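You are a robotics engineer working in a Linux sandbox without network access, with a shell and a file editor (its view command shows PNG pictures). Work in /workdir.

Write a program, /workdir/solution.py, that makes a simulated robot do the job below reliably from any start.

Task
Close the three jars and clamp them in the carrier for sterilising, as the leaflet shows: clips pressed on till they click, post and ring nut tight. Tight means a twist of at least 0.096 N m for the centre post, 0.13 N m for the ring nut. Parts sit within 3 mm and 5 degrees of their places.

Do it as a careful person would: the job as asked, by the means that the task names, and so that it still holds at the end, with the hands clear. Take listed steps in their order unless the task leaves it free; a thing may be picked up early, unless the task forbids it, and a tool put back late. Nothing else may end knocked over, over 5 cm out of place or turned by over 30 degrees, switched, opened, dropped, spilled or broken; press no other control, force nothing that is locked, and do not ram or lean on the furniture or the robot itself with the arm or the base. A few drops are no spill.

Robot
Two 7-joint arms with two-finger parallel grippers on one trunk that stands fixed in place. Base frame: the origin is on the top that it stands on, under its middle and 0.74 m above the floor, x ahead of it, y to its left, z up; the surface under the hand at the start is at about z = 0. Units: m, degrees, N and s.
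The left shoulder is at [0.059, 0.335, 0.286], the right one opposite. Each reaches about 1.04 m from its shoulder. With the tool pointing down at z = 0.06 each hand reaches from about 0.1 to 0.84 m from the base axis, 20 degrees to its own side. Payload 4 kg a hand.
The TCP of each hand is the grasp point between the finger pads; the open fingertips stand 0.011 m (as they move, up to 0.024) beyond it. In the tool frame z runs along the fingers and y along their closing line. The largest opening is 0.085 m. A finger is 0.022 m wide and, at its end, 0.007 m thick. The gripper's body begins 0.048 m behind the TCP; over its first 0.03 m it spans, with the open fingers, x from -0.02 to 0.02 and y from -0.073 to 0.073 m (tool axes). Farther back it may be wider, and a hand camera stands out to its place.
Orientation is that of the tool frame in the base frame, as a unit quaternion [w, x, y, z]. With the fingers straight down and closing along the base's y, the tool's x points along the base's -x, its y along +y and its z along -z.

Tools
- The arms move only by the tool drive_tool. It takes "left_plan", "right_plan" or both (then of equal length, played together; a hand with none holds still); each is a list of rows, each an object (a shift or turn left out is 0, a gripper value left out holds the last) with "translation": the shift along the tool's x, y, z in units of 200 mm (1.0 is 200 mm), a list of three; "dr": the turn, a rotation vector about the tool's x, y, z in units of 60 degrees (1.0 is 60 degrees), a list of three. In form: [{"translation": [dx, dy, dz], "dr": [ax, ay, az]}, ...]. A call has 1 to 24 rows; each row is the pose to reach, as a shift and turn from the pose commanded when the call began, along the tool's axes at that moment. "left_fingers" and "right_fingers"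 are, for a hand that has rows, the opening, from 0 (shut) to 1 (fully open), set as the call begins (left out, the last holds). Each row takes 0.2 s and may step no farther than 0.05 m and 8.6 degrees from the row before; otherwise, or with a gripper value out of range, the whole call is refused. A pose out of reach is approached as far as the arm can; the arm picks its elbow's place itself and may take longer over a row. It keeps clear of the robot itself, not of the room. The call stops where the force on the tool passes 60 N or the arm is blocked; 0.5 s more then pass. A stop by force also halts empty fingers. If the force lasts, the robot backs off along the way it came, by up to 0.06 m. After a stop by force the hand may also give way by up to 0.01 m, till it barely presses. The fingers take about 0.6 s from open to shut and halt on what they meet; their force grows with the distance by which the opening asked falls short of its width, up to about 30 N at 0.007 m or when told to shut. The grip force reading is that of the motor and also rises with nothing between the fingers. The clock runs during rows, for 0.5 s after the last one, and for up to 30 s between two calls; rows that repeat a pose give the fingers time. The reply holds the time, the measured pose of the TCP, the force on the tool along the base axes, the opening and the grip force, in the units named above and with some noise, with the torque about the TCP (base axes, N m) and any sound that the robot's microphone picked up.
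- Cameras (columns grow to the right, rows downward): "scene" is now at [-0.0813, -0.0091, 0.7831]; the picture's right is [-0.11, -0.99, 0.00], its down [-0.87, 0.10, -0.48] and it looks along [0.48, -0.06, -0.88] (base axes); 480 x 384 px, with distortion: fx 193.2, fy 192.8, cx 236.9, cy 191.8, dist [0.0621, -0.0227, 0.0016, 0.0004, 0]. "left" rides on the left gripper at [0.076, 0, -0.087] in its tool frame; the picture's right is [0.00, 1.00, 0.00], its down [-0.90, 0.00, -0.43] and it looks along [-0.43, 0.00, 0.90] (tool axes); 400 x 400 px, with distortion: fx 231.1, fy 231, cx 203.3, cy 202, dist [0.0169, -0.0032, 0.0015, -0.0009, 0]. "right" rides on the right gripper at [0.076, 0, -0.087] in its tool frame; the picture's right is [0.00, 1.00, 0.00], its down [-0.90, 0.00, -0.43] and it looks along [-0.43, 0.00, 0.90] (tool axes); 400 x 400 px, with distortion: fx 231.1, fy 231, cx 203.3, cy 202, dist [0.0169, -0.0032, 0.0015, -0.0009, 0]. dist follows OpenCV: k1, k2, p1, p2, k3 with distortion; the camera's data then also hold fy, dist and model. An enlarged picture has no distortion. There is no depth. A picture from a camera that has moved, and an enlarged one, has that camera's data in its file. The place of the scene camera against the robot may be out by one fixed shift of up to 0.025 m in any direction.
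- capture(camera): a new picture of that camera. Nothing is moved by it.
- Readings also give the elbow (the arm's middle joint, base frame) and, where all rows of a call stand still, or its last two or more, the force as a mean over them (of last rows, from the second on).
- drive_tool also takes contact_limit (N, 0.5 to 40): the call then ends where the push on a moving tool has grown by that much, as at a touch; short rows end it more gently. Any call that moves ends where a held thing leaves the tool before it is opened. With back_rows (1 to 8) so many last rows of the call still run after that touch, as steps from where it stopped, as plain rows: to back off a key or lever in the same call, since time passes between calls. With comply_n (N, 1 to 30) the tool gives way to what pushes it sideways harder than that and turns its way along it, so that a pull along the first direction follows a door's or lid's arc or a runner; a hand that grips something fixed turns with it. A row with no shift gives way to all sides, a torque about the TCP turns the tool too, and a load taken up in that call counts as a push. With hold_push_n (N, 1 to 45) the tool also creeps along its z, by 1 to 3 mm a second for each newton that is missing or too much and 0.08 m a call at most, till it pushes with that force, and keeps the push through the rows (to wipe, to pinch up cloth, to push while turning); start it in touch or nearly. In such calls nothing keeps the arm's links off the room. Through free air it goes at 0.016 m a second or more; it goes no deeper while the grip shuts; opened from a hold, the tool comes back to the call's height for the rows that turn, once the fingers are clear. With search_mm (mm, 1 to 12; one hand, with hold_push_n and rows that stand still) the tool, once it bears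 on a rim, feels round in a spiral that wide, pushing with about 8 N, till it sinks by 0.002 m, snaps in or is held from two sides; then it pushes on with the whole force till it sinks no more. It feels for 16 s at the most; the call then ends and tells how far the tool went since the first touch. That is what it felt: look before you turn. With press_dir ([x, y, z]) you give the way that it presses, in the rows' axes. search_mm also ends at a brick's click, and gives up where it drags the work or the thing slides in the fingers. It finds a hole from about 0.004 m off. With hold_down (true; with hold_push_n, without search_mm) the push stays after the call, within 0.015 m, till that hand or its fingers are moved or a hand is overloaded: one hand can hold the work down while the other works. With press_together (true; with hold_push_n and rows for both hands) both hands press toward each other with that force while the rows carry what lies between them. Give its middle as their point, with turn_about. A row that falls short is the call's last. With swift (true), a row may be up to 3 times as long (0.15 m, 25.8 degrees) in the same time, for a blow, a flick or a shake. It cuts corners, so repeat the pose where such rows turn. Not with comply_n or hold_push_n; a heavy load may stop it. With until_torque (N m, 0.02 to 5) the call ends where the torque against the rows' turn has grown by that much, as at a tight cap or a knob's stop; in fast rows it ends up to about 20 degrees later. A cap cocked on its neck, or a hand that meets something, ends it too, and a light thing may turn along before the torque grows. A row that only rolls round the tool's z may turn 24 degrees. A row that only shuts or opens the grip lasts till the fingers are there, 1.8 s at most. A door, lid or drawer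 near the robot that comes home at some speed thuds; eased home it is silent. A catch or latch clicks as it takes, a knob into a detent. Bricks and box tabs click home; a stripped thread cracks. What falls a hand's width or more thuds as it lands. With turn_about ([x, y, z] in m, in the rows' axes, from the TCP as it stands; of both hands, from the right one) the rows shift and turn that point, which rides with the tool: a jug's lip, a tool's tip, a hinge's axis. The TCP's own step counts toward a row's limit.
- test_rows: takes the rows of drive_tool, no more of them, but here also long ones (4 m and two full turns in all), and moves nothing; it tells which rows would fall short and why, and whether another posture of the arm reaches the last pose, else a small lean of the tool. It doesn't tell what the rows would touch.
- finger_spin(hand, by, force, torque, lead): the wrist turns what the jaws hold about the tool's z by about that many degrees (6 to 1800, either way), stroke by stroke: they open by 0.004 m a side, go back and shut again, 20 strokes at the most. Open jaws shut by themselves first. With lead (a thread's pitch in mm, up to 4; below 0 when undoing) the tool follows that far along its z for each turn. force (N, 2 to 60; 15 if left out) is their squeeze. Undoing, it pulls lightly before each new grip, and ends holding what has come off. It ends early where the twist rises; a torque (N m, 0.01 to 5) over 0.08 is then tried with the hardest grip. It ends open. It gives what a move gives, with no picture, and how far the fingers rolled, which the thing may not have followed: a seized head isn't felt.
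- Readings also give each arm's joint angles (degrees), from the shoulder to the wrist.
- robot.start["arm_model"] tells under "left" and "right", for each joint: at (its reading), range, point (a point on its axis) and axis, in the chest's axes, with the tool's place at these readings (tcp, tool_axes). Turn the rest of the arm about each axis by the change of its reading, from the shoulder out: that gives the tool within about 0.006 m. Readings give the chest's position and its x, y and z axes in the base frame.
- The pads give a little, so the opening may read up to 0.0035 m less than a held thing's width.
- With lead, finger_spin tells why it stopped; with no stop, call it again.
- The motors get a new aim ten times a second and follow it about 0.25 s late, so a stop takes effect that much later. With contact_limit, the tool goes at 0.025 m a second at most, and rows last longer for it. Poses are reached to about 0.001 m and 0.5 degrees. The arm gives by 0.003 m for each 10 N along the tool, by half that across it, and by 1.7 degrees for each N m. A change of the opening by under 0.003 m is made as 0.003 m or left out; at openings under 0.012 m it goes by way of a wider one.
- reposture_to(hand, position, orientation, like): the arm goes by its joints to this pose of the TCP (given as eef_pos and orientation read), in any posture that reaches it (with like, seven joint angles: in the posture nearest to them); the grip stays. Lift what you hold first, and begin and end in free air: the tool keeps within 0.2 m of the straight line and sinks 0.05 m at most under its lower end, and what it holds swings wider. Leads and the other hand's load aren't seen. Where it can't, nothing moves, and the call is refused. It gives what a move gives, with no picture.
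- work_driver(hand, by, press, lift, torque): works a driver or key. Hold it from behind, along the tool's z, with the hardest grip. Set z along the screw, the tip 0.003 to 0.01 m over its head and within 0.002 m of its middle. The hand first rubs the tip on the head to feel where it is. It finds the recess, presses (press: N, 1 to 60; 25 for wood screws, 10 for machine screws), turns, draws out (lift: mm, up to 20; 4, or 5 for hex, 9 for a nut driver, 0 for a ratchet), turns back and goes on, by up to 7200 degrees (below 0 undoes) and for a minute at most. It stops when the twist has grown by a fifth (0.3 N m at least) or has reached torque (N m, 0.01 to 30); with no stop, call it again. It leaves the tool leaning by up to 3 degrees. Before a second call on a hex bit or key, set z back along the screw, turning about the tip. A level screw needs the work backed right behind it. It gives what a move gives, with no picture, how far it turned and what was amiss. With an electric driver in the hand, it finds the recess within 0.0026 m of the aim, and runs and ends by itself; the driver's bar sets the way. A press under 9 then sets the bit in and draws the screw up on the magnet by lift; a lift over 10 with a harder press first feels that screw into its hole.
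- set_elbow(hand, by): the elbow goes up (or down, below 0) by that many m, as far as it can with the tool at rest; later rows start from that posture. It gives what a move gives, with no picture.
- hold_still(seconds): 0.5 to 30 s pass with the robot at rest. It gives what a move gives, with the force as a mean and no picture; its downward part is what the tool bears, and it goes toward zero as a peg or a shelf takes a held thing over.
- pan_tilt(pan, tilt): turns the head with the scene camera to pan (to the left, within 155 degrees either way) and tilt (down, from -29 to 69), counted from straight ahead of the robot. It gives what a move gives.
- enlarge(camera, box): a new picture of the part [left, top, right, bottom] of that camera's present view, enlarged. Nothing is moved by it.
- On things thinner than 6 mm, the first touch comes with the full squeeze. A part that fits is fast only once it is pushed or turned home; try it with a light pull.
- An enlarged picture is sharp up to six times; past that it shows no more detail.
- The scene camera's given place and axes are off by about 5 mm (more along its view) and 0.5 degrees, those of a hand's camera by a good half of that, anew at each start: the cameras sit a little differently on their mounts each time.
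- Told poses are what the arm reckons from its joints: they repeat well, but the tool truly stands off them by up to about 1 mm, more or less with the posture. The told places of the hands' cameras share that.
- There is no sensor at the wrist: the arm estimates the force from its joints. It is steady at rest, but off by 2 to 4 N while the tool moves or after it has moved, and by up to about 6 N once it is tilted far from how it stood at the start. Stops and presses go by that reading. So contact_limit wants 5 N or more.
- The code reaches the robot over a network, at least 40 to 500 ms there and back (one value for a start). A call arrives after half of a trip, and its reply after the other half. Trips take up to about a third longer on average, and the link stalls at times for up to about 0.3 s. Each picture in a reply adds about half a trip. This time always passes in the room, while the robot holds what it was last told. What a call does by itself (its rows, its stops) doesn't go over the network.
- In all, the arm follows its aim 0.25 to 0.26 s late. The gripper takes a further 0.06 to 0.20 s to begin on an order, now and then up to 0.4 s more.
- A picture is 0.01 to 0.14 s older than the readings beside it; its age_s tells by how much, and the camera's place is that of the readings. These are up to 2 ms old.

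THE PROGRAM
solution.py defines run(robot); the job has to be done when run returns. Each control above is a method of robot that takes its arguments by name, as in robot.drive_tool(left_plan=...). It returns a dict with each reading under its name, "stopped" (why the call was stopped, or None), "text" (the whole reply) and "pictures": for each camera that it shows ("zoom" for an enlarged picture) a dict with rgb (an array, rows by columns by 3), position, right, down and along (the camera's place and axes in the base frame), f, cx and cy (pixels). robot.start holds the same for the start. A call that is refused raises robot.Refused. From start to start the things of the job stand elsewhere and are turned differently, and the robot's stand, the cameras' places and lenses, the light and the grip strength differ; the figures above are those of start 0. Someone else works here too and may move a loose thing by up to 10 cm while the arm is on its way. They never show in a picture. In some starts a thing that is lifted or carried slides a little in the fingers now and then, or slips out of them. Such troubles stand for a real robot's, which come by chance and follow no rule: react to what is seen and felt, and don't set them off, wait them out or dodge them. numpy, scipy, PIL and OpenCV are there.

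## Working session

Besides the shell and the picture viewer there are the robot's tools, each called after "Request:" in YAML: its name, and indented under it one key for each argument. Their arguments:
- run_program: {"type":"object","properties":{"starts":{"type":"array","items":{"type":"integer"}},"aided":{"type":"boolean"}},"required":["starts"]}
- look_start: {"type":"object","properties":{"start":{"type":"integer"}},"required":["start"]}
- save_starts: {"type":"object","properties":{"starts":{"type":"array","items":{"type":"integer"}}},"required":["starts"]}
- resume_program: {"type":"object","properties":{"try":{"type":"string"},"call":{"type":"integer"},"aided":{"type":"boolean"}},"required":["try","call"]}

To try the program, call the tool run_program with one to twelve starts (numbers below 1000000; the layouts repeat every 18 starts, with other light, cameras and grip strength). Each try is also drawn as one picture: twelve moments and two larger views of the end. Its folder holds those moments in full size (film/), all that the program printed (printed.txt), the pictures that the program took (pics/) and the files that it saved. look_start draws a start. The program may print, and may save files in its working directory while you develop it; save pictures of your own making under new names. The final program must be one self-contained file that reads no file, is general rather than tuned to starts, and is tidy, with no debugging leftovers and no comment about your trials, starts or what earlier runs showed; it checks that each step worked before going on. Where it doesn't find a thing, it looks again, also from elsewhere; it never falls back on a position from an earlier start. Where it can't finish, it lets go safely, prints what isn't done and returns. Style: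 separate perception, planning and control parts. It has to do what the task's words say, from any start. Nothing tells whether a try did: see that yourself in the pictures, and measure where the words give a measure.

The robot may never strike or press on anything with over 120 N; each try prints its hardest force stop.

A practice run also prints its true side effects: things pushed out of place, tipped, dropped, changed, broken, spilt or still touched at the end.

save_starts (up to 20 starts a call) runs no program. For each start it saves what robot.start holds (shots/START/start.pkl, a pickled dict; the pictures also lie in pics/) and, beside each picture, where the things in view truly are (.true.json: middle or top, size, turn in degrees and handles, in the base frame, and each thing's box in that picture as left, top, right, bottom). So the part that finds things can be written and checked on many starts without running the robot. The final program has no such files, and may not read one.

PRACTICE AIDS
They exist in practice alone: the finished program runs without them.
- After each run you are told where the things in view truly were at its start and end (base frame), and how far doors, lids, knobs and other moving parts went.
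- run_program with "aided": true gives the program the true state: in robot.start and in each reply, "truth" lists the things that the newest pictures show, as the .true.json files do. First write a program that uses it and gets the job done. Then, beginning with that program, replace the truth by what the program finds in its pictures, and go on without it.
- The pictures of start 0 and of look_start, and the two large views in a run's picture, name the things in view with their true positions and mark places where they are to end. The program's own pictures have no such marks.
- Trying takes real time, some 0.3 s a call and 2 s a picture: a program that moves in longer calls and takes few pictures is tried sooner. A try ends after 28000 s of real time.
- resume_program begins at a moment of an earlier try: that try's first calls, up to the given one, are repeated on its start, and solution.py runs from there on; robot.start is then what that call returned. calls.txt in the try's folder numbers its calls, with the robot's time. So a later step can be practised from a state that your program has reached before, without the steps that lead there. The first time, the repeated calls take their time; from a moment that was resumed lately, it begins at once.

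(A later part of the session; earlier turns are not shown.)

```bash
cd /workdir && cat src/46_grips.py src/48_moves.py src/90_run.py
```

```text
# ======================================================================================
# Planning: grips
# ======================================================================================

DOWN = np.diag([-1.0, 1, -1, 1])
BACK_OFF = 0.045


def backed_off(tool, distance=BACK_OFF):
    return tool @ shift(0, 0, -distance)


def lifted(pose, height):
    return shift(0, 0, height) @ pose


def pitch(tools):
    return angle_between(tools[..., :3, 2], -Z)


class Grip:
    """A way to hold a kind of part: the tool's pose in the part's frame, and the width between the pads.

    seats tells whether the part can be fitted to its place with this grip. approach is the tool's pose before
    the fingers close; where it differs, they turn the part in line as they do.
    """

    def __init__(self, fingertips, width, seats, cost):
        self.pose = self.approach = backed_off(fingertips, fingertip(width))
        self.width, self.opening, self.seats, self.cost = width, min(width + 12 * MM, FULL_OPENING), seats, cost

    def askew(self, axis, angle):
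        twin = copy.copy(self)
        twin.approach = self.pose @ turned_about(np.eye(4), (fingertip(self.width) - 6 * MM) * Z, axis, angle)
        twin.opening, twin.cost = self.opening + 0.35 * MM * angle, self.cost + 5 * angle
        return twin

    def fits_round(self, kind):
        """Whether the open hand comes in without touching the part."""
        way = np.array([inverse(backed_off(self.approach, back)) for back in (0, 0.01, 0.02)])
        return nearest(empty_hand(self.opening).solids, carry(way, kind.surface)).min() > 2 * MM


def grip_family(width, tips, turns=range(0, 360, 15), axes=np.eye(4), seats=False, cost=0):
    """Grips from above some axes, closing along their y and turned about their z.

    Each tip gives the tool's lean towards x and the x and z of the fingertips; lengths are in millimetres.
    """
    return [Grip(axes @ turn(Z, angle) @ shift(x * MM, 0, z * MM) @ turn(Y, lean) @ DOWN, width * MM, seats, cost)
            for angle in turns for lean, x, z in tips]


def both_ways(*tips):
    return [(side * lean, side * x, z) for lean, x, z in tips for side in ((1, -1) if lean else (1,))]


def leg_pinches():
    """Grips on one leg of a clip, from its edge or its tip; they get it out of a corner."""
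    tips = [(lean, *(11 * heading(lean)[:2] - (22.5, 5.5))) for lean in range(0, 91, 15)]
    tips += [(-15, -9, -2.7), (-30, -6, 0)]
    return [grip for leg, side, flip in itertools.product((1, -1), repeat=3) for grip in grip_family(
        3.6, [(flip * lean, flip * x, z) for lean, x, z in tips], (90 - 90 * flip,),
        frame(leg * 32.2 * MM * X, -side * X, side * Y), cost=150)]


def wall_pinches():
    """Grips across the wall of a seal; they get it to where its tab can be taken."""
    return [grip for angle in range(-50, 240, 20) for grip in grip_family(
        9.5, both_ways((0, 0, 0.7), (0, 0, -3), (20, 0, 4.4)), (0, 180), turn(Z, angle) @ shift(25.4 * MM * Y),
        cost=300)]


ALONG_X, ALONG_Y = (90, 270), (0, 180)
TAB_TIPS = [(0, 44.5, -4), (-15, 45.1, -1.2), (-25, 45.5, 0.6), (-29, 45.5, 1.4), (-35, 45.5, 2.5)]
GRIPS = {
    POST: grip_family(18, [(0, 0, 70)], seats=True)
    + grip_family(18, [(35, 1, 66), (45, 0, 66), (55, -1, 66), (90, -7, 55)]),
    JAR: grip_family(62, [(0, 0, 58)], seats=True) + grip_family(62, both_ways((15, 0, 59)), seats=True, cost=40)
    + grip_family(55, [(40, 0, 20), (47, -3, 22), (55, -5, 26)])
    + grip_family(55, both_ways((70, -8, 30), (90, -8, 36), (110, -8, 40), (135, -5, 36))),
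    SEAL: grip_family(10, TAB_TIPS, (0,), seats=True)
    + grip_family(10, [(-lean, -x, z) for lean, x, z in TAB_TIPS], (180,), seats=True, cost=60)
    + grip_family(10, [(0, 44.5, 0.7), (-15, 44, 3.5)], (0,), seats=True, cost=400)
    + grip_family(10, [(0, -44.5, 0.7), (15, -44, 3.5)], (180,), seats=True, cost=460) + wall_pinches(),
    LID: grip_family(61.4, [(0, 0, 2.5)], seats=True)
    + grip_family(61.4, both_ways((15, -3, 5), (25, -4, 6.7), (35, -5, 8.5), (45, -5.5, 10)), seats=True, cost=60),
    CLIP: grip_family(18, [(0, 0, 28.8)], ALONG_X, seats=True)
    + grip_family(68, both_ways((35, 3.5, 12), (45, 2.3, 12), (55, 0.8, 13), (70, -1.7, 16), (90, -5.5, 15),
                                (110, -1.7, 16)), ALONG_X)
    + grip_family(18, both_ways((35, 3.5, 32.3), (45, 2.3, 34.8), (90, -5.5, 40.5)), ALONG_X, cost=40)
    + grip_family(14, both_ways((0, 0, 20), (15, 0, 21), (30, 0, 22), (45, 0, 22)), ALONG_Y)
    + [grip for side in (1, -1) for grip in grip_family(
        14, both_ways((0, 0, -5.5), (15, 0, -2.7), (28, 0, -0.4)), ALONG_Y, shift(0, 0, 33 * MM) @ turn(X, side * 90))]
    + leg_pinches(),
    HOLDER: grip_family(28, both_ways((0, 0, 5.5), (15, 0, 8.2)), seats=True),
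    NUT: grip_family(6.4, [(0, 0, 19)], ALONG_Y, seats=True) + grip_family(6.4, both_ways((25, 0, 32)), ALONG_Y)
    + grip_family(27.8, both_ways((75, -3, 7.5), (90, -6, 7), (105, -4, 6)), range(0, 360, 10)),
}
SEAL_PRESSES = [grip_family(52, [(0, 0, 2.5)], (side * 45, side * 225)) for side in (1, -1)]
SAFE_LEANS = {NUT: (0, 12, 22), JAR: (0, 10)}


@functools.cache
def skew_grips(kind):
    """Grips that come in askew on the thin places of a kind, for where there is no room for any other."""
    grips = [grip.askew(turn(Y, way)[:3, 0], angle) for grip in GRIPS[kind] if grip.width < 15 * MM
             for angle in (18, 33) for way in range(0, 360, 45)]
    return [grip for grip in grips if grip.fits_round(kind)]


# ======================================================================================
# Planning: the assembly and the moves that build it
# ======================================================================================

ANY_YAW = range(0, 360, 15)
MAX_PITCH, MAX_SLOPE = 60, 32
GRIP_ROOM = 2.5 * MM


class Seat:
    """The place of one part: an offset from its base, and the yaws it may have, in the carrier's axes.

    rise is the height above that place at which the part comes clear of it. Lengths are given in millimetres.
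    """

    def __init__(self, kind, carrier, base, offset, rise, yaws=ANY_YAW):
        self.kind, self.carrier, self.base, self.yaws = kind, carrier, base, yaws
        self.offset, self.rise = np.array(offset) * MM, rise * MM
        self.part, self.moves = None, 0

    def support(self):
        return self.base.part if self.base else self.carrier

    def poses(self):
        origin = frame(self.support().pose[:3, 3], self.carrier.pose[:3, 1], Z) @ shift(self.offset)
        return np.array([origin @ turn(Z, yaw) for yaw in self.yaws])

    def nearest_pose(self, pose):
        """The pose on the seat that is turned most like a given one."""
        if self.yaws is ANY_YAW:
            return frame(self.poses()[0, :3, 3], pose[:3, 1], Z)
        return min(self.poses(), key=lambda goal: gap(pose, goal)[1])


def assembly(carrier):
    """The seats, in the order of the leaflet."""
    post = Seat(POST, carrier, None, (0, 0, 14.3), 14.7)
    jars = [Seat(JAR, carrier, None, ring[:3, 3] / MM + 8.7 * Z, 14) for ring in RING_PLACES]
    holder = Seat(HOLDER, carrier, post, (0, 0, 98.5), 25.8, (0, 120, 240))
    return [post, *jars,
            *(Seat(SEAL, carrier, jar, (0, 0, 70.5), 9.5, [bearing(jar.offset)]) for jar in jars),
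            *(Seat(LID, carrier, jar, (0, 0, 73), 7) for jar in jars),
            *(Seat(CLIP, carrier, jar, (0, 0, 63), 25, (30, 210)) for jar in jars),
            holder, Seat(NUT, carrier, holder, (0, 0, 16.2), 10.6)]


def way_in(kind, goal):
    """The poses through which a part comes to its seat, to be let go in the last of them.

    A seal fits too closely to go on level. With its far side tipped up, its inner edge by the tab is
    hooked against the jar's neck; that leaves all the play to the far side, which is then rolled down.
    Last, it draws the jar back to the middle of its ring.
    """
    if kind is not SEAL:
        return [goal]
    inner_edge = shift(SEAL.solids[0].bore * X)
    steps = (3.5, 13.5, 12), (3.5, 4, 12), (-2.3, 3.2, 12), (-2.3, 1.3, 0), (0.3, 1.3, 0)
    return [goal @ inner_edge @ shift(outward * MM, 0, height * MM) @ turn(Y, lean) @ inverse(inner_edge)
            for outward, height, lean in steps]


def way_down(goal, grip, seat=None):
    """The tool's poses as it sets a part down, on its seat or on the board, and draws back."""
    tools = (way_in(seat.kind, goal) if seat else [goal]) @ grip
    return [lifted(goal @ grip, seat.rise + 0.016 if seat else 0.02), *tools, backed_off(tools[-1])]


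def resting_on(kind, attitude, spot):
    """The pose in which a kind, turned as given, has its middle over a spot and touches that spot's level."""
    pose = shift(spot) @ attitude @ shift(-kind.middle)
    return lifted(pose, spot[2] - carry(pose, kind.hull)[:, 2].min())


def come_to_rest(kind, pose):
    """The pose that a part takes on the board once it is let go: that of the nearest of its rests."""
    up = max((pose[:3, :3] @ (rest * (side, side, 1)) for rest in kind.rests for side in (1, -1)), key=lambda up: up[2])
    attitude = turn(np.cross(up, Z), angle_between(up, Z)) @ shift(-pose[:3, 3]) @ pose
    return resting_on(kind, attitude, np.r_[carry(pose, kind.middle)[:2], BOARD_TOP])


def with_up(up):
    """Attitudes, turned all ways, in which a direction of a part points up."""
    return [turn(Z, yaw) @ inverse(frame(np.zeros(3), np.cross(up, Z + 0.1 * X), up)) for yaw in range(0, 360, 30)]


def spun_level(part):
    """A part's pose, where it is round spun about its axis till its y is level."""
    if part.kind.period or not 3 < part.tilt() < 177:
        return part.pose
    return frame(part.pose[:3, 3], np.cross(Z, part.pose[:3, 2]), part.pose[:3, 2])


class Move:
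    """An arm comes along a way, takes a part with a grip and sets it down at one of the goals, maybe on a seat."""

    def __init__(self, arm, part, grip, way, goals, cost, seat):
        self.arm, self.part, self.grip, self.way = arm, part, grip, way
        self.goals, self.cost, self.seat = goals, cost, seat


class Planner:
    """Finds the next move that brings a part nearer to its seat. It rates no more than PATIENCE poses for each way."""

    PATIENCE = 2500
    SPOTS = np.r_[grid(ticks(-0.125, 0.125, 0.05), (-0.27, -0.23, -0.19, -0.15, 0.15, 0.19, 0.23), (BOARD_TOP,)),
                  grid((-0.115,), (-0.1, -0.05, 0, 0.05, 0.1), (BOARD_TOP,))]

    def __init__(self, space):
        self.space, self.failed, self.rated, self.patience = space, [], {}, self.PATIENCE

    def shun(self, move):
        """Makes moves dear that take or leave a part much as this one did."""
        self.failed += [(move.arm, move.way[2]), (move.arm, move.goals[0] @ move.grip.pose)]

    def failures(self, arm, tools):
        return sum((norm(tools[:, :3, 3] - tool[:3, 3]) < 0.03) & (turns_between(tools, tool) < 25)
                   for other, tool in self.failed if other is arm)

    def usable(self, arm, tools):
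        """Whether the hand points far enough down, closes nearly level and is within reach."""
        level = np.abs(tools[:, 2, 1]) < np.sin(np.radians(MAX_SLOPE))
        return (pitch(tools) < MAX_PITCH) & level & arm.kinematics.within_reach(tools)

    def grip_room(self, part, grip, tool):
        """The least clearance of the hand as it closes, lifts and comes in."""
        room = self.space.hand_room(np.array([tool, lifted(tool, 0.02)]), empty_hand(grip.width), [part]).min()
        if room < GRIP_ROOM:
            return room
        way = np.array([backed_off(tool, back) for back in (0, 0.015, 0.03, BACK_OFF)])
        return min(room, self.space.hand_room(way, empty_hand(grip.opening), [part]).min())

    def rate(self, arm, part, grip, tool):
        """The hand's clearance with a grip at a pose, and the arm's stances for it."""
        key = arm, part, grip.width, *np.round(tool[:3].ravel(), 4)
        if key not in self.rated:
            room = self.grip_room(part, grip, tool)
            self.rated[key] = room, arm.router.stances(tool) if room > GRIP_ROOM else (np.zeros((0, 7)), np.zeros(0))
            self.patience -= 1
        return self.rated[key]

    def holds(self, arm, part, grips, tools, costs, posture):
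        """Ways to hold a part with the tool in some poses, each with its grip: (cost, index, posture).

        They are rated in batches, the likelier ones first, and each batch is given with its best first.
        """
        def rated(indices):
            for index in itertools.takewhile(lambda _: self.patience > 0, indices):
                room, stances = self.rate(arm, part, grips[index], tools[index])
                effort, taken = easiest(stances, posture)
                if np.isfinite(effort):
                    yield costs[index] + 15000 * max(0, 0.009 - room) + 0.7 * effort, index, taken

        costs = costs + 0.5 * pitch(tools) + 300 * np.abs(tools[:, 2, 1]) + 200 * self.failures(arm, tools)
        order = np.argsort(costs + 0.3 * turns_between(tools, arm.kinematics.forward(posture[None])[0][0]))
        self.patience -= 0.5
        holds = rated(order[self.usable(arm, tools)[order]])
        while batch := sorted(itertools.islice(holds, 14), key=lambda hold: hold[0]):
            yield from batch

    def picks(self, arm, part, grips):
        """The grips with which an arm can take a part: (cost, grip, posture)."""
        part.pose = spun_level(part)
        tools = part.pose @ np.reshape([grip.approach for grip in grips], (-1, 4, 4))
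        costs = np.array([grip.cost for grip in grips])
        for cost, index, posture in self.holds(arm, part, grips, tools, costs, arm.posture):
            yield cost, grips[index], posture

    def places(self, arm, part, grip, goals, posture, seat):
        """The goals at which a part so held can be set down: (cost, index)."""
        costs = 3 * angle_between(goals[:, :3, 2], Z) + 1500 * np.maximum(0, -self.space.aside(arm, goals[:, :3, 3]))
        for cost, index, _ in self.holds(arm, part, [grip] * len(goals), goals @ grip.pose, costs, posture):
            if arm.router.can_follow(way_down(goals[index], grip.pose, seat)):
                yield cost, index

    def way_to(self, part, grip):
        """The tool's poses as it comes from above the clutter, takes a part and lifts it."""
        tool = part.pose @ grip.approach
        height = self.space.clutter() + 5 * MM - empty_hand(grip.opening).lowest(backed_off(tool)[None])[0]
        return [lifted(backed_off(tool), max(height, 0)), backed_off(tool), tool, lifted(tool, 0.03)]

    def can_take(self, arm, part, grip, way):
        """Whether the arm can go all the way, and the part has room to turn in line with the fingers."""
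        turned = carry(way[2] @ inverse(grip.pose), part.kind.outline)
        room = nearest(self.space.ground + self.space.booth + MAST, turned).min()
        return room > -3 * MM and arm.router.can_follow(way)

    def moves(self, arm, part, grips, goals, seat=None, leads_on=lambda index: True):
        """Moves that bring a part to a goal, on a seat or else to one from which it can be taken further."""
        for cost, grip, posture in self.picks(arm, part, grips):
            way = self.way_to(part, grip)
            if self.can_take(arm, part, grip, way):
                places = (place for place in self.places(arm, part, grip, goals, posture, seat) if leads_on(place[1]))
                for extra, first in itertools.islice(places, 1):
                    others = (goals[index] for _, index in itertools.islice(places, 3))
                    yield Move(arm, part, grip, way, itertools.chain([goals[first]], others), cost + extra, seat)

    def spots(self, arm, part):
        """A few free places on the board, well apart, where an arm works at ease."""
        spots = carry(self.space.board, self.SPOTS)
        room = nearest(self.space.solids([part]), spots + 0.01 * Z)
        room = np.minimum(room, self.space.furniture_room(spots) - 0.04) - part.kind.radius
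        free = (room > 0.012) & (norm((spots - arm.kinematics.shoulder)[:, :2]) > 0.3)
        order = np.argsort(norm(self.SPOTS - (0.01, 0.2 * arm.sign, 0)) - 6 * np.minimum(room, 0.04))
        chosen = []
        for spot in spots[order[free[order]]]:
            if all(norm(spot - other) > 0.07 for other in chosen):
                chosen.append(spot)
        return chosen[:5]

    def seating(self, arm, part, seat):
        return self.moves(arm, part, [grip for grip in GRIPS[part.kind] if grip.seats], seat.poses(), seat)

    def relocation(self, arm, part, seat, grips, attitudes, next_ways):
        """Moves to a spot on the board, in one of some attitudes, from which one of some ways leads on."""
        @functools.cache
        def leads_on(index):
            pose, part.pose = part.pose, come_to_rest(part.kind, goals[index])
            found = any(any(way(self.space.arms_for(part.middle(), arm)[0], part, seat)) for way in next_ways)
            part.pose = pose
            return found

        goals = [resting_on(part.kind, attitude, spot) for spot in self.spots(arm, part) for attitude in attitudes]
        return self.moves(arm, part, grips, np.reshape(goals, (-1, 4, 4)), leads_on=leads_on)

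    def standing_up(self, arm, part, seat):
        """Moves that leave a part standing, or leaning so little that it comes to stand."""
        attitudes = [turn(Z, yaw) @ turn(heading(way), lean) for lean in SAFE_LEANS.get(part.kind, (0,))
                     for way in range(0, 360, 30 if lean else 360) for yaw in range(0, 360, 30)]
        return self.relocation(arm, part, seat, GRIPS[part.kind], attitudes, [self.seating])

    def laying_aside(self, arm, part, seat, grips=None, further=()):
        """Moves that leave a part lying flat, or else as it lies now, but so that it can be seated or stood up next."""
        flat = [attitude for rest in part.kind.rests[1:2] if abs(rest[2]) < 0.5
                for side in (1, -1) for attitude in with_up(rest * (side, side, 1))]
        for attitudes in (flat, with_up(part.pose[2, :3])):
            yield from self.relocation(arm, part, seat, GRIPS[part.kind] if grips is None else grips, attitudes,
                                       further or [self.seating, self.standing_up])

    def fetching(self, arm, part, seat):
        """Moves that only get a part into the open, where it can be turned as needed."""
        return self.laying_aside(arm, part, seat, further=[self.laying_aside])

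    def digging_out(self, arm, part, seat):
        return self.laying_aside(arm, part, seat, skew_grips(part.kind), [self.standing_up, self.laying_aside])

    def next_move(self, seat):
        """The simplest move for any of the loose parts that belong on a seat; one on the carrier goes first."""
        self.rated.clear()
        parts = self.space.loose(seat.kind)
        parts = [part for part in parts if norm((part.middle() - seat.carrier.middle())[:2]) < CARRIER.radius] or parts
        stages = (self.seating,), (self.standing_up, self.laying_aside, self.fetching), (self.digging_out,)
        for choice, way in (pair for ways in stages for pair in itertools.product((0, 1), ways)):
            moves = []
            for part in parts:
                self.patience = self.PATIENCE
                moves += itertools.islice(way(self.space.arms_for(part.middle())[choice], part, seat), 3)
            if moves:
                move, self.patience = min(moves, key=lambda move: move.cost), self.PATIENCE
                move.goals = list(move.goals)
                return move
        raise Unreachable(f"no {seat.kind.name} can be reached")


def run(robot):
    try:
        job = Job(robot)
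    except Setback as setback:
        print(f"Nothing is done: {setback}.")
        return
    try:
        job.lookout.survey()
        job.do()
    except Exception as trouble:
        print(f"Giving up: {trouble}.")
    job.wind_up()
    undone = ", ".join(seat.kind.name for seat in job.open_seats())
    print(f"Not fitted: {undone}." if undone else "The jars are closed and clamped.")
```

```bash
cd /workdir && cat src/42_space.py src/20_parts.py
```

```text
# ======================================================================================
# Planning: free space and routes
# ======================================================================================

FULL_OPENING = 0.085
SIDE_WALL = -0.388


def fingertip(opening):
    """How far the fingertips stand beyond the TCP; they swing forward as they close."""
    link = 57.15 * MM
    sine = opening / (2 * link) - 0.094
    return 11 * MM + link * (np.sqrt(1 - sine ** 2) - 0.759)


def hand_solids(opening):
    """The gripper with its camera and wrist, in the tool frame."""
    half, tip = opening / 2 / MM, fingertip(opening) / MM
    solids = [block(*extents) for extents in (
        ((-25, 25), (-40, 40), (-48, -75)), ((-39, 39), (-42, 42), (-72, -300)), ((-60, 0), (-20, 20), (-80, -140)),
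        ((50, 102), (-26, 26), (-76, -135)), ((0, 88), (-47, 47), (-130, -200)))]
    for side in (1, -1):
        solids += [block((-width, width), (side * inner, side * outer), zs) for width, inner, outer, zs in (
            (11, half, half + 7.5, (tip, tip - 38)), (8, half, half + 14, (tip - 4, tip - 34)),
            (15, half + 1, half + 34, (tip - 31, tip - 48)), (20, half + 2, max(half + 34, 60), (tip - 44, -60)),
            (20, 0, max(half + 34, 69), (-48, -105)))]
        knuckle, root = np.array([[0, side * (half + 7.5), tip - 44.5], [0, side * 13.2, -77.5]]) * MM
        solids.append(block((-19.5, 19.5), (-6, 6), (-5, 57), frame(knuckle, Y, root - knuckle)))
    return solids


def towel_solid(board):
    return Box((-0.305, 0), (-0.415, -0.45), (0.42, 0.75), board)


def booth_solids(board):
    """The furniture round the work board, whose frame lies on the table under the board's middle."""
    leaflet = board @ shift(0.155, 0, 0) @ turn(Y, 36)
    return [Box((-0.21, 0.45), (SIDE_WALL, -0.42), (0, 1.0), board),
            Box((-0.16, 0.45), (SIDE_WALL + 0.012, -0.42), (0.58, 1.0), board),  # room for the elbow's housing
            Box((-0.21, -0.16), (-0.372, -0.425), (0, 1.0), board),  # the wall's front post
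            Box((-0.64, 0), (-0.405, -0.455), (0.705, 0.765), board),  # towel rail
            Box((-0.64, -0.58), (-0.41, -0.45), (0.71, 1.5), board),  # its stay
            Box((0.35, 0.45), (-0.44, 0.65), (0, 1.0), board),  # back wall
            Box((0.29, 0.45), (0.53, 0.66), (0, 1.0), board),  # its left post
            Box((0.29, 0.45), (-0.36, -0.44), (0, 1.0), board),  # its right post
            Box((-0.30, 0.45), (-0.46, 0.65), (0.96, 1.1), board),  # roof
            Box((0, 0.2), (-0.39, 0.075), (0, 0.34), leaflet),
            Box((0.01, 0.26), (0.37, 0.62), (0, 0.08), board)]  # cloth


MAST = [Box((-0.15, 0.07), (-0.055, 0.055), (0, 0.06)), Box((-0.2, 0.04), (-0.04, 0.04), (0, 0.9)),
        Box((-0.28, -0.02), (-0.12, 0.12), (0.72, 1.0))]


class Load:
    """What a hand is like as it moves: its opening, and the part in it with its pose in the tool frame.

    origin is where the part was taken from; seen is the hold as the hand's camera makes it out, and with what clarity.
    """

    def __init__(self, opening, part=None, hold=None, origin=None):
        self.opening, self.part, self.hold, self.origin = opening, part, hold, origin
        self.seen, self.clarity = hold, 0.0
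        self.solids = hand_solids(opening)
        self.corners = np.concatenate([solid.corners() for solid in self.solids])
        self.cargo = carry(hold, part.kind.outline) if part else np.zeros((0, 3))

    def slid(self, seen):
        """The load after its part has slid to where it is now seen."""
        load = Load(self.opening, self.part, seen @ inverse(self.seen) @ self.hold, self.origin)
        load.seen, load.clarity = seen, self.clarity
        return load

    def lowest(self, tools):
        """The height of the lowest point of hand and cargo at each of a stack of tool poses."""
        return (tools[:, 2, :3] @ np.r_[self.corners, self.cargo].T).min(1) + tools[:, 2, 3]


@functools.cache
def empty_hand(opening):
    return Load(opening)


def softened(room):
    """The clearance from something that is better avoided, but need not be: it gets tight, but never blocked."""
    return np.where(room < 0.01, 0.005 + 0.005 * np.exp(np.minimum(room - 0.01, 0) / 0.02), room)


class Workspace:
    """Everything that an arm has to keep clear of.

    Balls cover the arm: a link's lies a share of the way from one joint to another, the hand's at an x, y and z.
    """

    LINK_BALLS = [*((1, 3, share, 0.058) for share in (0.25, 0.45, 0.65, 0.85)), (1, 3, 1.0, 0.072),
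                  *((3, 5, share, 0.052) for share in (0.25, 0.5, 0.75)), (3, 5, 1.0, 0.06),
                  (5, 6, 0.5, 0.047), (5, 6, 1.0, 0.044)]
    HAND_BALLS = [(0, 0, -0.1, 0.055), (0, 0, -0.02, 0.055), (0, 0.04, -0.06, 0.04), (0, -0.04, -0.06, 0.04),
                  (0.08, 0, -0.11, 0.055)]
    UPPER_ARM, SWAY = np.array([share for start, _, share, _ in LINK_BALLS if start == 1]), 0.012

    def __init__(self, arms, board):
        self.arms, self.parts = arms, []
        self.columns = [Cylinder(radius, heights, pose=shift(arm.kinematics.shoulder))
                        for arm in arms for radius, heights in ((49, (-300, -70)), (66, (-70, 55)))]
        self.furnish(board)

    def furnish(self, board):
        self.board, self.towel, self.booth = board, towel_solid(board), booth_solids(board)
        self.ground = [Box((-1.2, 1.2), (-1.4, 1.4), (-1, 0)), Box(*BOARD.extents, board)]

    def in_booth(self, points):
        """Whether points lie ahead of the trunk and on this side of the wall."""
        return (points[..., 0] > 0.09) & (carry(inverse(self.board), points)[..., 1] > SIDE_WALL)

    def aside(self, arm, points):
        """How far points lie from the middle of the board towards an arm's own side."""
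        return arm.sign * carry(inverse(self.board), points)[..., 1]

    def arms_for(self, point, busy=None):
        """Both arms, the handier for a point first; near the middle that is the one at work."""
        return sorted(self.arms,
                      key=lambda arm: 0.24 * (arm is not busy if busy else arm.resting) - self.aside(arm, point))

    def settled(self, kind, pose):
        """A measured pose, made level and set on the ground where it is nearly so."""
        middle, axis = carry(pose, kind.middle), max(pose[:3, :3].T, key=lambda axis: abs(axis[2]))
        axis = axis * np.sign(axis[2])
        if 0.01 < angle_between(axis, Z) < 2 and (kind.period or abs(pose[2, 2]) > 0.9):
            pose = turned_about(pose, middle, np.cross(axis, Z), angle_between(axis, Z))
        height = nearest(self.ground, carry(pose, kind.surface)).min()
        if kind is SEAL and height > STICK_HEIGHT / 2:
            height -= STICK_HEIGHT
        return shift(0, 0, -height) @ pose if abs(height) < 3 * MM else pose

    def solids(self, without=()):
        return [solid for part in self.standing(without) for solid in part.placed(part.kind.solids)]

    def landing(self, kind, pose):
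        """Where a part would land that fell straight down from a pose."""
        solids = self.ground + self.solids()
        while (room := nearest(solids, carry(pose, kind.outline)).min()) > 1 * MM:
            pose = shift(0, 0, -room) @ pose
        return pose

    def booth_room(self, points, radii=0.0):
        return np.minimum(nearest(self.booth, points) - radii, softened(self.towel.distance(points) - radii))

    def furniture_room(self, points):
        return np.minimum(self.booth_room(points), nearest(MAST, points))

    def balls(self, arm, postures):
        """The tool's poses, and spheres that cover the arm's links and then its hand."""
        tool, points, _ = arm.kinematics.forward(postures)
        links = [points[:, a] + share * (points[:, b] - points[:, a]) for a, b, share, _ in self.LINK_BALLS]
        hand = np.array(self.HAND_BALLS)
        centres = np.concatenate([np.stack(links, 1), carry(tool, hand[:, :3])], 1)
        return tool, centres, np.r_[[ball[3] for ball in self.LINK_BALLS], hand[:, 3]]

    def link_room(self, centres, radii, sway):
        """The clearance of an arm's links from the booth and the parts. The elbow's place is unsure by some sway."""
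        count, upper = len(self.LINK_BALLS), len(self.UPPER_ARM)
        solids = self.ground + [part.bounds() for part in self.standing()]
        return np.min([(nearest(solids, centres[:, :count]) - radii[:count]).min(1),
                       self.booth_room(centres[:, :count], radii[:count]).min(1),
                       (nearest(self.booth, centres[:, :upper]) - radii[:upper] - sway * self.UPPER_ARM).min(1)], 0)

    def body_room(self, arm, centres, radii):
        """The clearance of an arm from the robot itself.

        A resting arm sets out only after the other has gone to rest, so that is where it has to expect it.
        """
        count, other = len(self.LINK_BALLS), next(other for other in self.arms if other is not arm)
        others = self.balls(other, (other.rest_posture if arm.resting else other.posture)[None])[1][0]
        apart = norm(centres[:, :, None] - others) - radii - radii[:, None] - 0.02
        own = norm(centres[:, count:, None] - centres[:, None, :4]) - radii[:4] - radii[count:, None]
        return np.min([apart.min((1, 2)), own.min((1, 2)), (nearest(MAST, centres[:, :count]) - radii[:count]).min(1),
                       (nearest(self.columns, centres[:, 7:]) - radii[7:]).min(1)], 0)

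    def arm_room(self, arm, postures):
        _, centres, radii = self.balls(arm, postures)
        return np.minimum(self.link_room(centres, radii, self.SWAY), self.body_room(arm, centres, radii))

    def clutter(self):
        """The height to which loose parts may reach. They can be anywhere, so the hands cross the table above it."""
        fitted = [part.kind for part in self.parts if part.fitted or part.held]
        return BOARD_TOP + max([kind.extents[2, 1] for kind in STOCK if fitted.count(kind) < STOCK[kind]], default=0)

    def standing(self, without=()):
        return [part for part in self.parts if not (part.held or part.lost or part in without)]

    def loose(self, *kinds):
        return [part for part in self.standing() if part.kind in kinds and not part.fitted]

    def hand_room(self, tools, load, without=()):
        """The clearance of the hand alone at each of a stack of tool poses; the ground and what is fitted need less."""
        corners = carry(tools, load.corners)
        room = np.minimum(self.furniture_room(corners) - 2 * MM, nearest(self.ground, corners) + 2 * MM).min(1)
        for part in self.standing(without):
            kind, local = part.kind, inverse(tools) @ part.pose
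            near = np.flatnonzero(nearest(load.solids, carry(local, kind.middle)) < kind.radius + 0.03)
            for points in (kind.outline, kind.surface):
                if len(near):
                    distance = nearest(load.solids, carry(local[near], points)).min(1)
                    room[near] = np.minimum(room[near], distance + 1.5 * MM * part.fitted)
                    near = near[(distance > 0) & (distance < 0.01 + 0.12 * kind.radius)]
        return np.minimum(room, 0.03)

    def cargo_room(self, tools, load):
        if not load.part:
            return np.full(len(tools), np.inf)
        points = carry(tools, load.cargo)
        return np.minimum(nearest(self.ground + self.solids(), points), self.furniture_room(points)).min(1)

    def rooms(self, arm, postures, load, floor=-1.0, sway=SWAY):
        """Two rows of clearances for an arm with its load: from the things around, and from the robot itself."""
        tools, centres, radii = self.balls(arm, postures)
        around = np.min([self.link_room(centres, radii, sway), self.hand_room(tools, load),
                         self.cargo_room(tools, load), softened(load.lowest(tools) - floor)], 0)
        return np.array([around, self.body_room(arm, centres, radii)])


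def keeps_margin(room, margin):
    """Whether a way keeps a margin. It may begin or end with less, if it gets no worse than there."""
    if room.min() >= margin:
        return True
    tight = np.flatnonzero(room < margin)
    lead = tight[tight == np.arange(len(tight))]
    tail = tight[tight == len(room) - len(tight) + np.arange(len(tight))]
    return len(np.union1d(lead, tail)) == len(tight) and all(
        room[run].min() > min(room[end], room[-1]) - 2 * MM for run, end in ((lead, 0), (tail, -1)) if len(run))


def keeps_clear(rooms, margin):
    return all(keeps_margin(room, margin) for room in rooms)


def easiest(stances, start):
    """The least cost of getting from a posture into one of some stances, and that stance."""
    postures, costs = stances
    costs = costs + np.abs(postures - start).max(1)
    return (costs.min(), postures[costs.argmin()]) if len(costs) else (np.inf, None)


class Router:
    """Finds ways for one arm. A route is a list of ("rows", poses) and ("joints", posture)."""

    MARGIN = 0.012
    SWING_MARGIN = 0.018
    WEIGHTS = np.array([1, 1, 0.8, 0.8, 0.4, 0.4, 0.1])
    SLACK, JOINT_STEP = 7, 9
    PATIENCE, LONG_PATIENCE = 150, 4000
    LIFTS = np.array([0, 0.03, 0.06, 0.1, 0.14, 0.2])

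    def __init__(self, arm, space):
        self.arm, self.space, self.kinematics = arm, space, arm.kinematics
        self.random, self.refused = np.random.default_rng(0), []

    def able_for(self, postures, legs):
        """The cost of starting the short straight legs of a job from each posture; infinite if it fails."""
        if not len(postures):
            return np.zeros(0)
        trace, able = self.kinematics.follow(postures, polyline([legs[0], *legs], step=0.03))
        room = self.space.arm_room(self.arm, trace.reshape(-1, 7)).reshape(trace.shape[:2]).min(1)
        slack = self.kinematics.slack(trace).min(1)
        cost = 3 * np.maximum(0, 25 - slack) + 3000 * np.maximum(0, 0.035 - room) + 100 * (postures[:, 5] < -10)
        return np.where(able & (slack > self.SLACK) & (room > 0.005), cost, np.inf)

    def can_follow(self, legs):
        return np.isfinite(self.able_for(self.kinematics.postures(legs[0]), legs)).any()

    def stances(self, pose):
        """A few postures that reach a pose with some room to spare, and what each of them costs."""
        postures = self.kinematics.postures(pose, swivel_step=18)
        if not len(postures):
            return postures, np.zeros(0)
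        slack, room = self.kinematics.slack(postures), self.space.arm_room(self.arm, postures)
        costs = 3 * np.maximum(0, 25 - slack) + 3000 * np.maximum(0, 0.035 - room) + 100 * (postures[:, 5] < -10)
        good = (slack > self.SLACK + 1) & (room > 0.006)
        return postures[good], costs[good]

    @staticmethod
    def raised(pose, height):
        return shift(0, 0, max(0, height - pose[2, 3])) @ pose

    def straight(self, start, path, load):
        """The posture in which a path of poses ends, or None if it is not free."""
        trace, able = self.kinematics.follow(start[None], path)
        trace = np.r_[start[None], trace[0]]
        slack = self.kinematics.slack(trace)
        if not able[0] or slack.min() < min(self.SLACK, slack[0] - 0.5):
            return None
        share = np.array([0, 1 / 3, 2 / 3])[:, None]
        fine = np.r_[(trace[:-1, None] + share * np.diff(trace, axis=0)[:, None]).reshape(-1, 7), trace[-1:]]
        return trace[-1] if keeps_clear(self.space.rooms(self.arm, fine, load), self.MARGIN) else None

    def trace(self, path):
        """The postures of the arm on a path, from the present one on."""
        start = self.arm.posture[None]
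        return np.r_[start, self.kinematics.follow(start, path)[0][0]]

    def paced(self, path):
        """A path with further rows wherever a joint could not keep up, for then the elbow would stray."""
        counts = np.ceil(np.abs(np.diff(self.trace(path), axis=0)).max(1) / self.JOINT_STEP)
        return np.concatenate([line(a, b, rows=count) for a, b, count in zip([self.arm.aim, *path], path, counts)])

    def sure_rows(self, path):
        """How many rows of a path the arm may take at once.

        Near things they are few where it is wayward: by a joint's stop, or with a straight shoulder or wrist.
        """
        trace = self.trace(path)
        room = self.space.arm_room(self.arm, trace)
        if room.min() < min(3 * MM, room[0] - 3 * MM):
            return 0
        wayward = np.abs(trace[:, [1, 5]]).min() < 18 or self.kinematics.slack(trace).min() < 18
        return 5 if room.min() < 0.05 and wayward else 24

    def by_rows(self, legs, load):
        here, goal = self.arm.aim, legs[0]
        lowest = min(here[2, 3], goal[2, 3])
        if norm(here[:2, 3] - goal[:2, 3]) > 0.05:
            across = line(here, goal)
            lowest = max(lowest, self.space.clutter() + self.MARGIN + (across[:, 2, 3] - load.lowest(across)).max())
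        options = []
        for extra, height in itertools.product((0, -1, 1), lowest + self.LIFTS):
            top, over = self.raised(here, height), self.raised(goal, height)
            rise = line(here, top) if height > here[2, 3] else []
            fall = line(over, goal) if height > goal[2, 3] else []
            options.append(np.array([*rise, *line(top, over, extra_turns=extra), *fall]))
        for path in sorted(options, key=lambda path: len(path) + 100 * path[:, 2, 3].max()):
            end = self.straight(self.arm.posture, path, load) if len(path) < 70 else None
            if end is not None and self.able_for(end[None], legs)[0] < 110:
                return [("rows", path)]
        return None

    def swing_rooms(self, a, b, load):
        """Postures on the way of a joint move, and the clearances in each."""
        postures = np.linspace(a, b, int(np.abs(b - a).max() / 3) + 2)
        rooms = self.space.rooms(self.arm, postures, load, self.space.clutter(), sway=0)
        for posture in self.refused:
            rooms[1, np.abs(postures - posture).max(1) < 10] = 0
        return postures, rooms

    def swing_is_free(self, a, b, load):
        return keeps_clear(self.swing_rooms(a, b, load)[1], self.SWING_MARGIN)

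    def swings(self, start, goals, load, patience):
        """Postures that lead from start to one of some goals by free joint moves (two random trees that meet)."""
        for goal in goals:
            if self.swing_is_free(start, goal, load):
                return [goal]
        trees = [[[start]], [[goal] for goal in goals]]
        for attempt, goal in zip(range(patience), itertools.cycle(goals)):
            aim = start + self.random.uniform() * (goal - start) + self.random.normal(0, min(30 + attempt, 80), 7)
            aim = np.clip(aim, self.kinematics.low + 10, self.kinematics.high - 10)
            ends = []
            for tree in trees[::1 if attempt % 2 else -1]:
                way = min(tree, key=lambda way: norm((way[-1] - aim) * self.WEIGHTS))
                reached = self.free_stretch(way[-1], aim, load)
                if reached is None:
                    break
                tree.append(way + [reached])
                ends.append(aim := reached)
            if len(ends) == 2 and np.allclose(*ends):
                return self.shortened(trees[0][-1] + trees[1][-1][-2::-1], load)
        return None

    def free_stretch(self, a, b, load):
        """The farthest posture on the way from a to b that a free joint move reaches, if it is worth the move."""
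        postures, rooms = self.swing_rooms(a, b, load)
        tight = np.flatnonzero((rooms < np.minimum(rooms[:, :1] - 0.5 * MM, self.SWING_MARGIN)).any(0))
        good = np.flatnonzero(rooms.min(0)[:tight[0] if len(tight) else None] > self.SWING_MARGIN + 2 * MM)
        return postures[good[-1]] if len(good) and good[-1] > 2 else None

    def shortened(self, postures, load):
        for _ in range(8 * len(postures)):
            first, last = np.sort(self.random.uniform(0, len(postures) - 1, 2))
            i, j = int(first), int(last)
            a = postures[i] + (first - i) * (postures[i + 1] - postures[i])
            b = postures[j] + (last - j) * (postures[j + 1] - postures[j])
            if j - i > 1 and self.swing_rooms(a, b, load)[1].min() > self.SWING_MARGIN:
                postures = postures[:i + 1] + [a, b] + postures[j + 1:]
        kept = [0]
        while kept[-1] < len(postures) - 1:
            kept.append(next((j for j in range(len(postures) - 1, kept[-1] + 1, -1)
                              if self.swing_is_free(postures[kept[-1]], postures[j], load)), kept[-1] + 1))
        return [postures[index] for index in kept[1:]]

    def into_posture(self, posture, load):
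        swings = self.swings(self.arm.posture, [posture], load, self.LONG_PATIENCE)
        return swings and [("joints", between) for between in swings]

    def by_joints(self, legs, load, patience=PATIENCE):
        start, route = self.arm.posture, []
        for height in (height for height in (0.25, 0.2, 0.15, 0.1) if height > self.arm.aim[2, 3] + 0.015):
            path = line(self.arm.aim, self.raised(self.arm.aim, height))
            end = self.straight(start, path, load)
            if end is not None and self.space.rooms(self.arm, end[None], load).min() > self.SWING_MARGIN:
                start, route = end, [("rows", path)]
                break
        for lift in (0.25, 0.0):
            above = self.raised(legs[0], lift)
            descent = line(above, legs[0])
            postures = self.kinematics.postures(above)
            cost = self.able_for(postures, [above, *legs]) + np.abs(postures - start).max(1)
            goals = [postures[index] for index in np.argsort(cost)[:4]
                     if np.isfinite(cost[index]) and self.straight(postures[index], descent, load) is not None]
            if swings := self.swings(start, goals, load, patience):
                return route + [("joints", posture) for posture in swings] + [("rows", descent)]
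        return None

    def route(self, legs, load, patience):
        """A way to the first of some poses, arriving in a posture that can go on through the others."""
        return self.by_rows(legs, load) or self.by_joints(legs, load, patience)


# ======================================================================================
# The parts
# ======================================================================================

def block(xs, ys, zs, pose=np.eye(4)):
    return Box(xs, ys, zs, pose, scale=MM)


class Kind:
    """A kind of part, in a frame that has z up and its origin under the middle when it stands.

    solids give its shape; where it is of glass, shown are the edges that can be seen and opaque
    what hides things. A turn about z by period leaves it as it was (0: any turn does).
    rests are the directions in its frame that may point up when it lies on the table.
    colour is a hue, the spread of that hue and the least saturation.
    Rounded edges make it look smaller than it is: looks is the share that shows and the doubt about that.
    """

    def __init__(self, name, solids, period, rests=(Z,), colour=None, shown=None, opaque=None, spacing=2 * MM,
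                 looks=(0.996, 0.005)):
        self.name, self.solids, self.period, self.rests, self.colour = name, solids, period, unit(rests), colour
        self.opaque = solids if opaque is None else opaque
        self.edges = np.concatenate([solid.edges(spacing) for solid in shown or solids])
        self.surface = np.concatenate([solid.surface(1.5 * spacing) for solid in solids])
        self.hull = self.surface[ConvexHull(self.surface).vertices]
        self.extents = np.c_[self.hull.min(0), self.hull.max(0)]
        self.middle = self.extents.mean(1) * (1 if period == 360 else Z)
        self.radius = norm(self.hull - self.middle).max()
        self.outline = self.surface[::len(self.surface) // 150 + 1]
        share, self.doubt = looks
        self.edges[:, :3] = self.middle + share * (self.edges[:, :3] - self.middle)
        self.edges[:, 6] *= share


RED, ORANGE, BRASS, GREEN, PALE_GREEN = (7, 7, 0.45), (18, 6, 0.7), (41, 8, 0.78), (143, 25, 0.33), (130, 45, 0.16)
BOARD_TOP, STICK_HEIGHT = 10 * MM, 8 * MM
CARRIER_ON_BOARD = shift(0.04, 0, BOARD_TOP) @ turn(Z, 60)
RING_PLACES = [turn(Z, angle) @ shift(57 * MM, 0, 0) for angle in (0, 120, 240)]

BOARD = Kind("board", [block((-150, 150), (-350, 350), (0, 10))], 180, spacing=8 * MM)
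STICKS = Kind("sticks", [block((-30, 30), (side * 8, side * 14), (-STICK_HEIGHT / MM, 0)) for side in (1, -1)], 180)
CARRIER = Kind("carrier", [Cylinder(98, (0, 6.5)), Cylinder(95, (6.5, 8.7)), Cylinder(11, (8.7, 14.3)),
                           Cylinder(4, (14.3, 29)), *(Cylinder(31.2, (8.7, 18.7), 29, ring) for ring in RING_PLACES)],
               120, spacing=4 * MM, looks=(0.996, 0.002))
POST = Kind("post", [Cylinder(9, (0, 97.5)), Cylinder(4, (97.5, 123)), Cylinder(2.9, (123, 124.3))],
            0, (Z, X), BRASS, looks=(0.995, 0.02))
JAR = Kind("jar", [Cylinder(27.5, (0, 66.5)), Cylinder(31, (66.5, 70.5)), Cylinder(22.5, (70.5, 80))],
           0, (Z, X + 0.05 * Z, -Z), RED, opaque=[Cylinder(24.9, (4.5, 59.5))], looks=(0.998, 0.002),
           shown=[Cylinder(24.9, (4.5, 59.5)), Cylinder(27.5, (1, 65)), Circle(31, 66.5), Circle(31, 70.5),
                  Circle(22.7, 70.5), Circle(21.4, 79.8), Circle(20, 78)])
SEAL = Kind("seal", [Cylinder(30.5, (0, 2.5), 23.1), block((30, 37.7), (-5, 5), (0, 2.5))],
            360, colour=ORANGE, looks=(1.0, 0.002))
LID = Kind("lid", [Cylinder(30.7, (0, 12.3)), Cylinder(12.1, (12.3, 15))],
           0, (Z, -Z), PALE_GREEN, opaque=[], looks=(0.993, 0.003),
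           shown=[Cylinder(30.7, (0.2, 10.7)), Circle(29, 12.4), Circle(24.6, 0), Circle(23.7, 7.8),
                  Circle(12.1, 12.3), Circle(12.1, 15)])
CLIP = Kind("clip", [block((-34, 34), (-7, 7), (26, 28)), block((-9, 9), (-7, 7), (38, 40)),
                     *(block((side * a, side * b), (-7, 7), zs) for side in (1, -1)
                       for a, b, zs in ((32.4, 34, (0, 26)), (30.4, 32.4, (1, 3)), (7, 9, (28, 38))))],
            180, (Z, Y, X, -Z))
HOLDER = Kind("holder", [Cylinder(14, (0, 16.2), 4.4),
                         *(block((12, 65.8), (-7.5, 7.5), (0.5, 3.8), turn(Z, angle)) for angle in (0, 120, 240))],
              120, (Z, -Z), GREEN, looks=(0.997, 0.012))
NUT = Kind("nut", [Cylinder(13.9, (0, 14.1)), Cylinder(12, (14.1, 17.2)),
                   Torus(15.9, 6.4, shift(0, 0, 34.1 * MM) @ turn(X, 90))],
           180, (Z, Y - 0.29 * Z, Y + 0.8 * X, Y - 0.8 * X), BRASS)

JAR_REVERSED = turned_about(np.eye(4), 32 * MM * Z, X, 180)
STOCK = {SEAL: 3, HOLDER: 1, JAR: 3, LID: 3, NUT: 1, POST: 1, CLIP: 3}


class Part:
    """One thing on the table, with its pose as last seen; it is lost while that pose is not to be trusted."""

    def __init__(self, kind, pose):
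        self.kind, self.pose = kind, pose
        self.held = self.lost = self.fitted = False

    def middle(self):
        return carry(self.pose, self.kind.middle)

    def placed(self, solids):
        return [moved(solid, self.pose) for solid in solids]

    def tilt(self):
        return angle_between(self.pose[:3, 2], Z)

    def foot(self):
        return carry(self.pose, self.kind.hull)[:, 2].min()

    def bounds(self):
        return Box(*self.kind.extents, self.pose)
```

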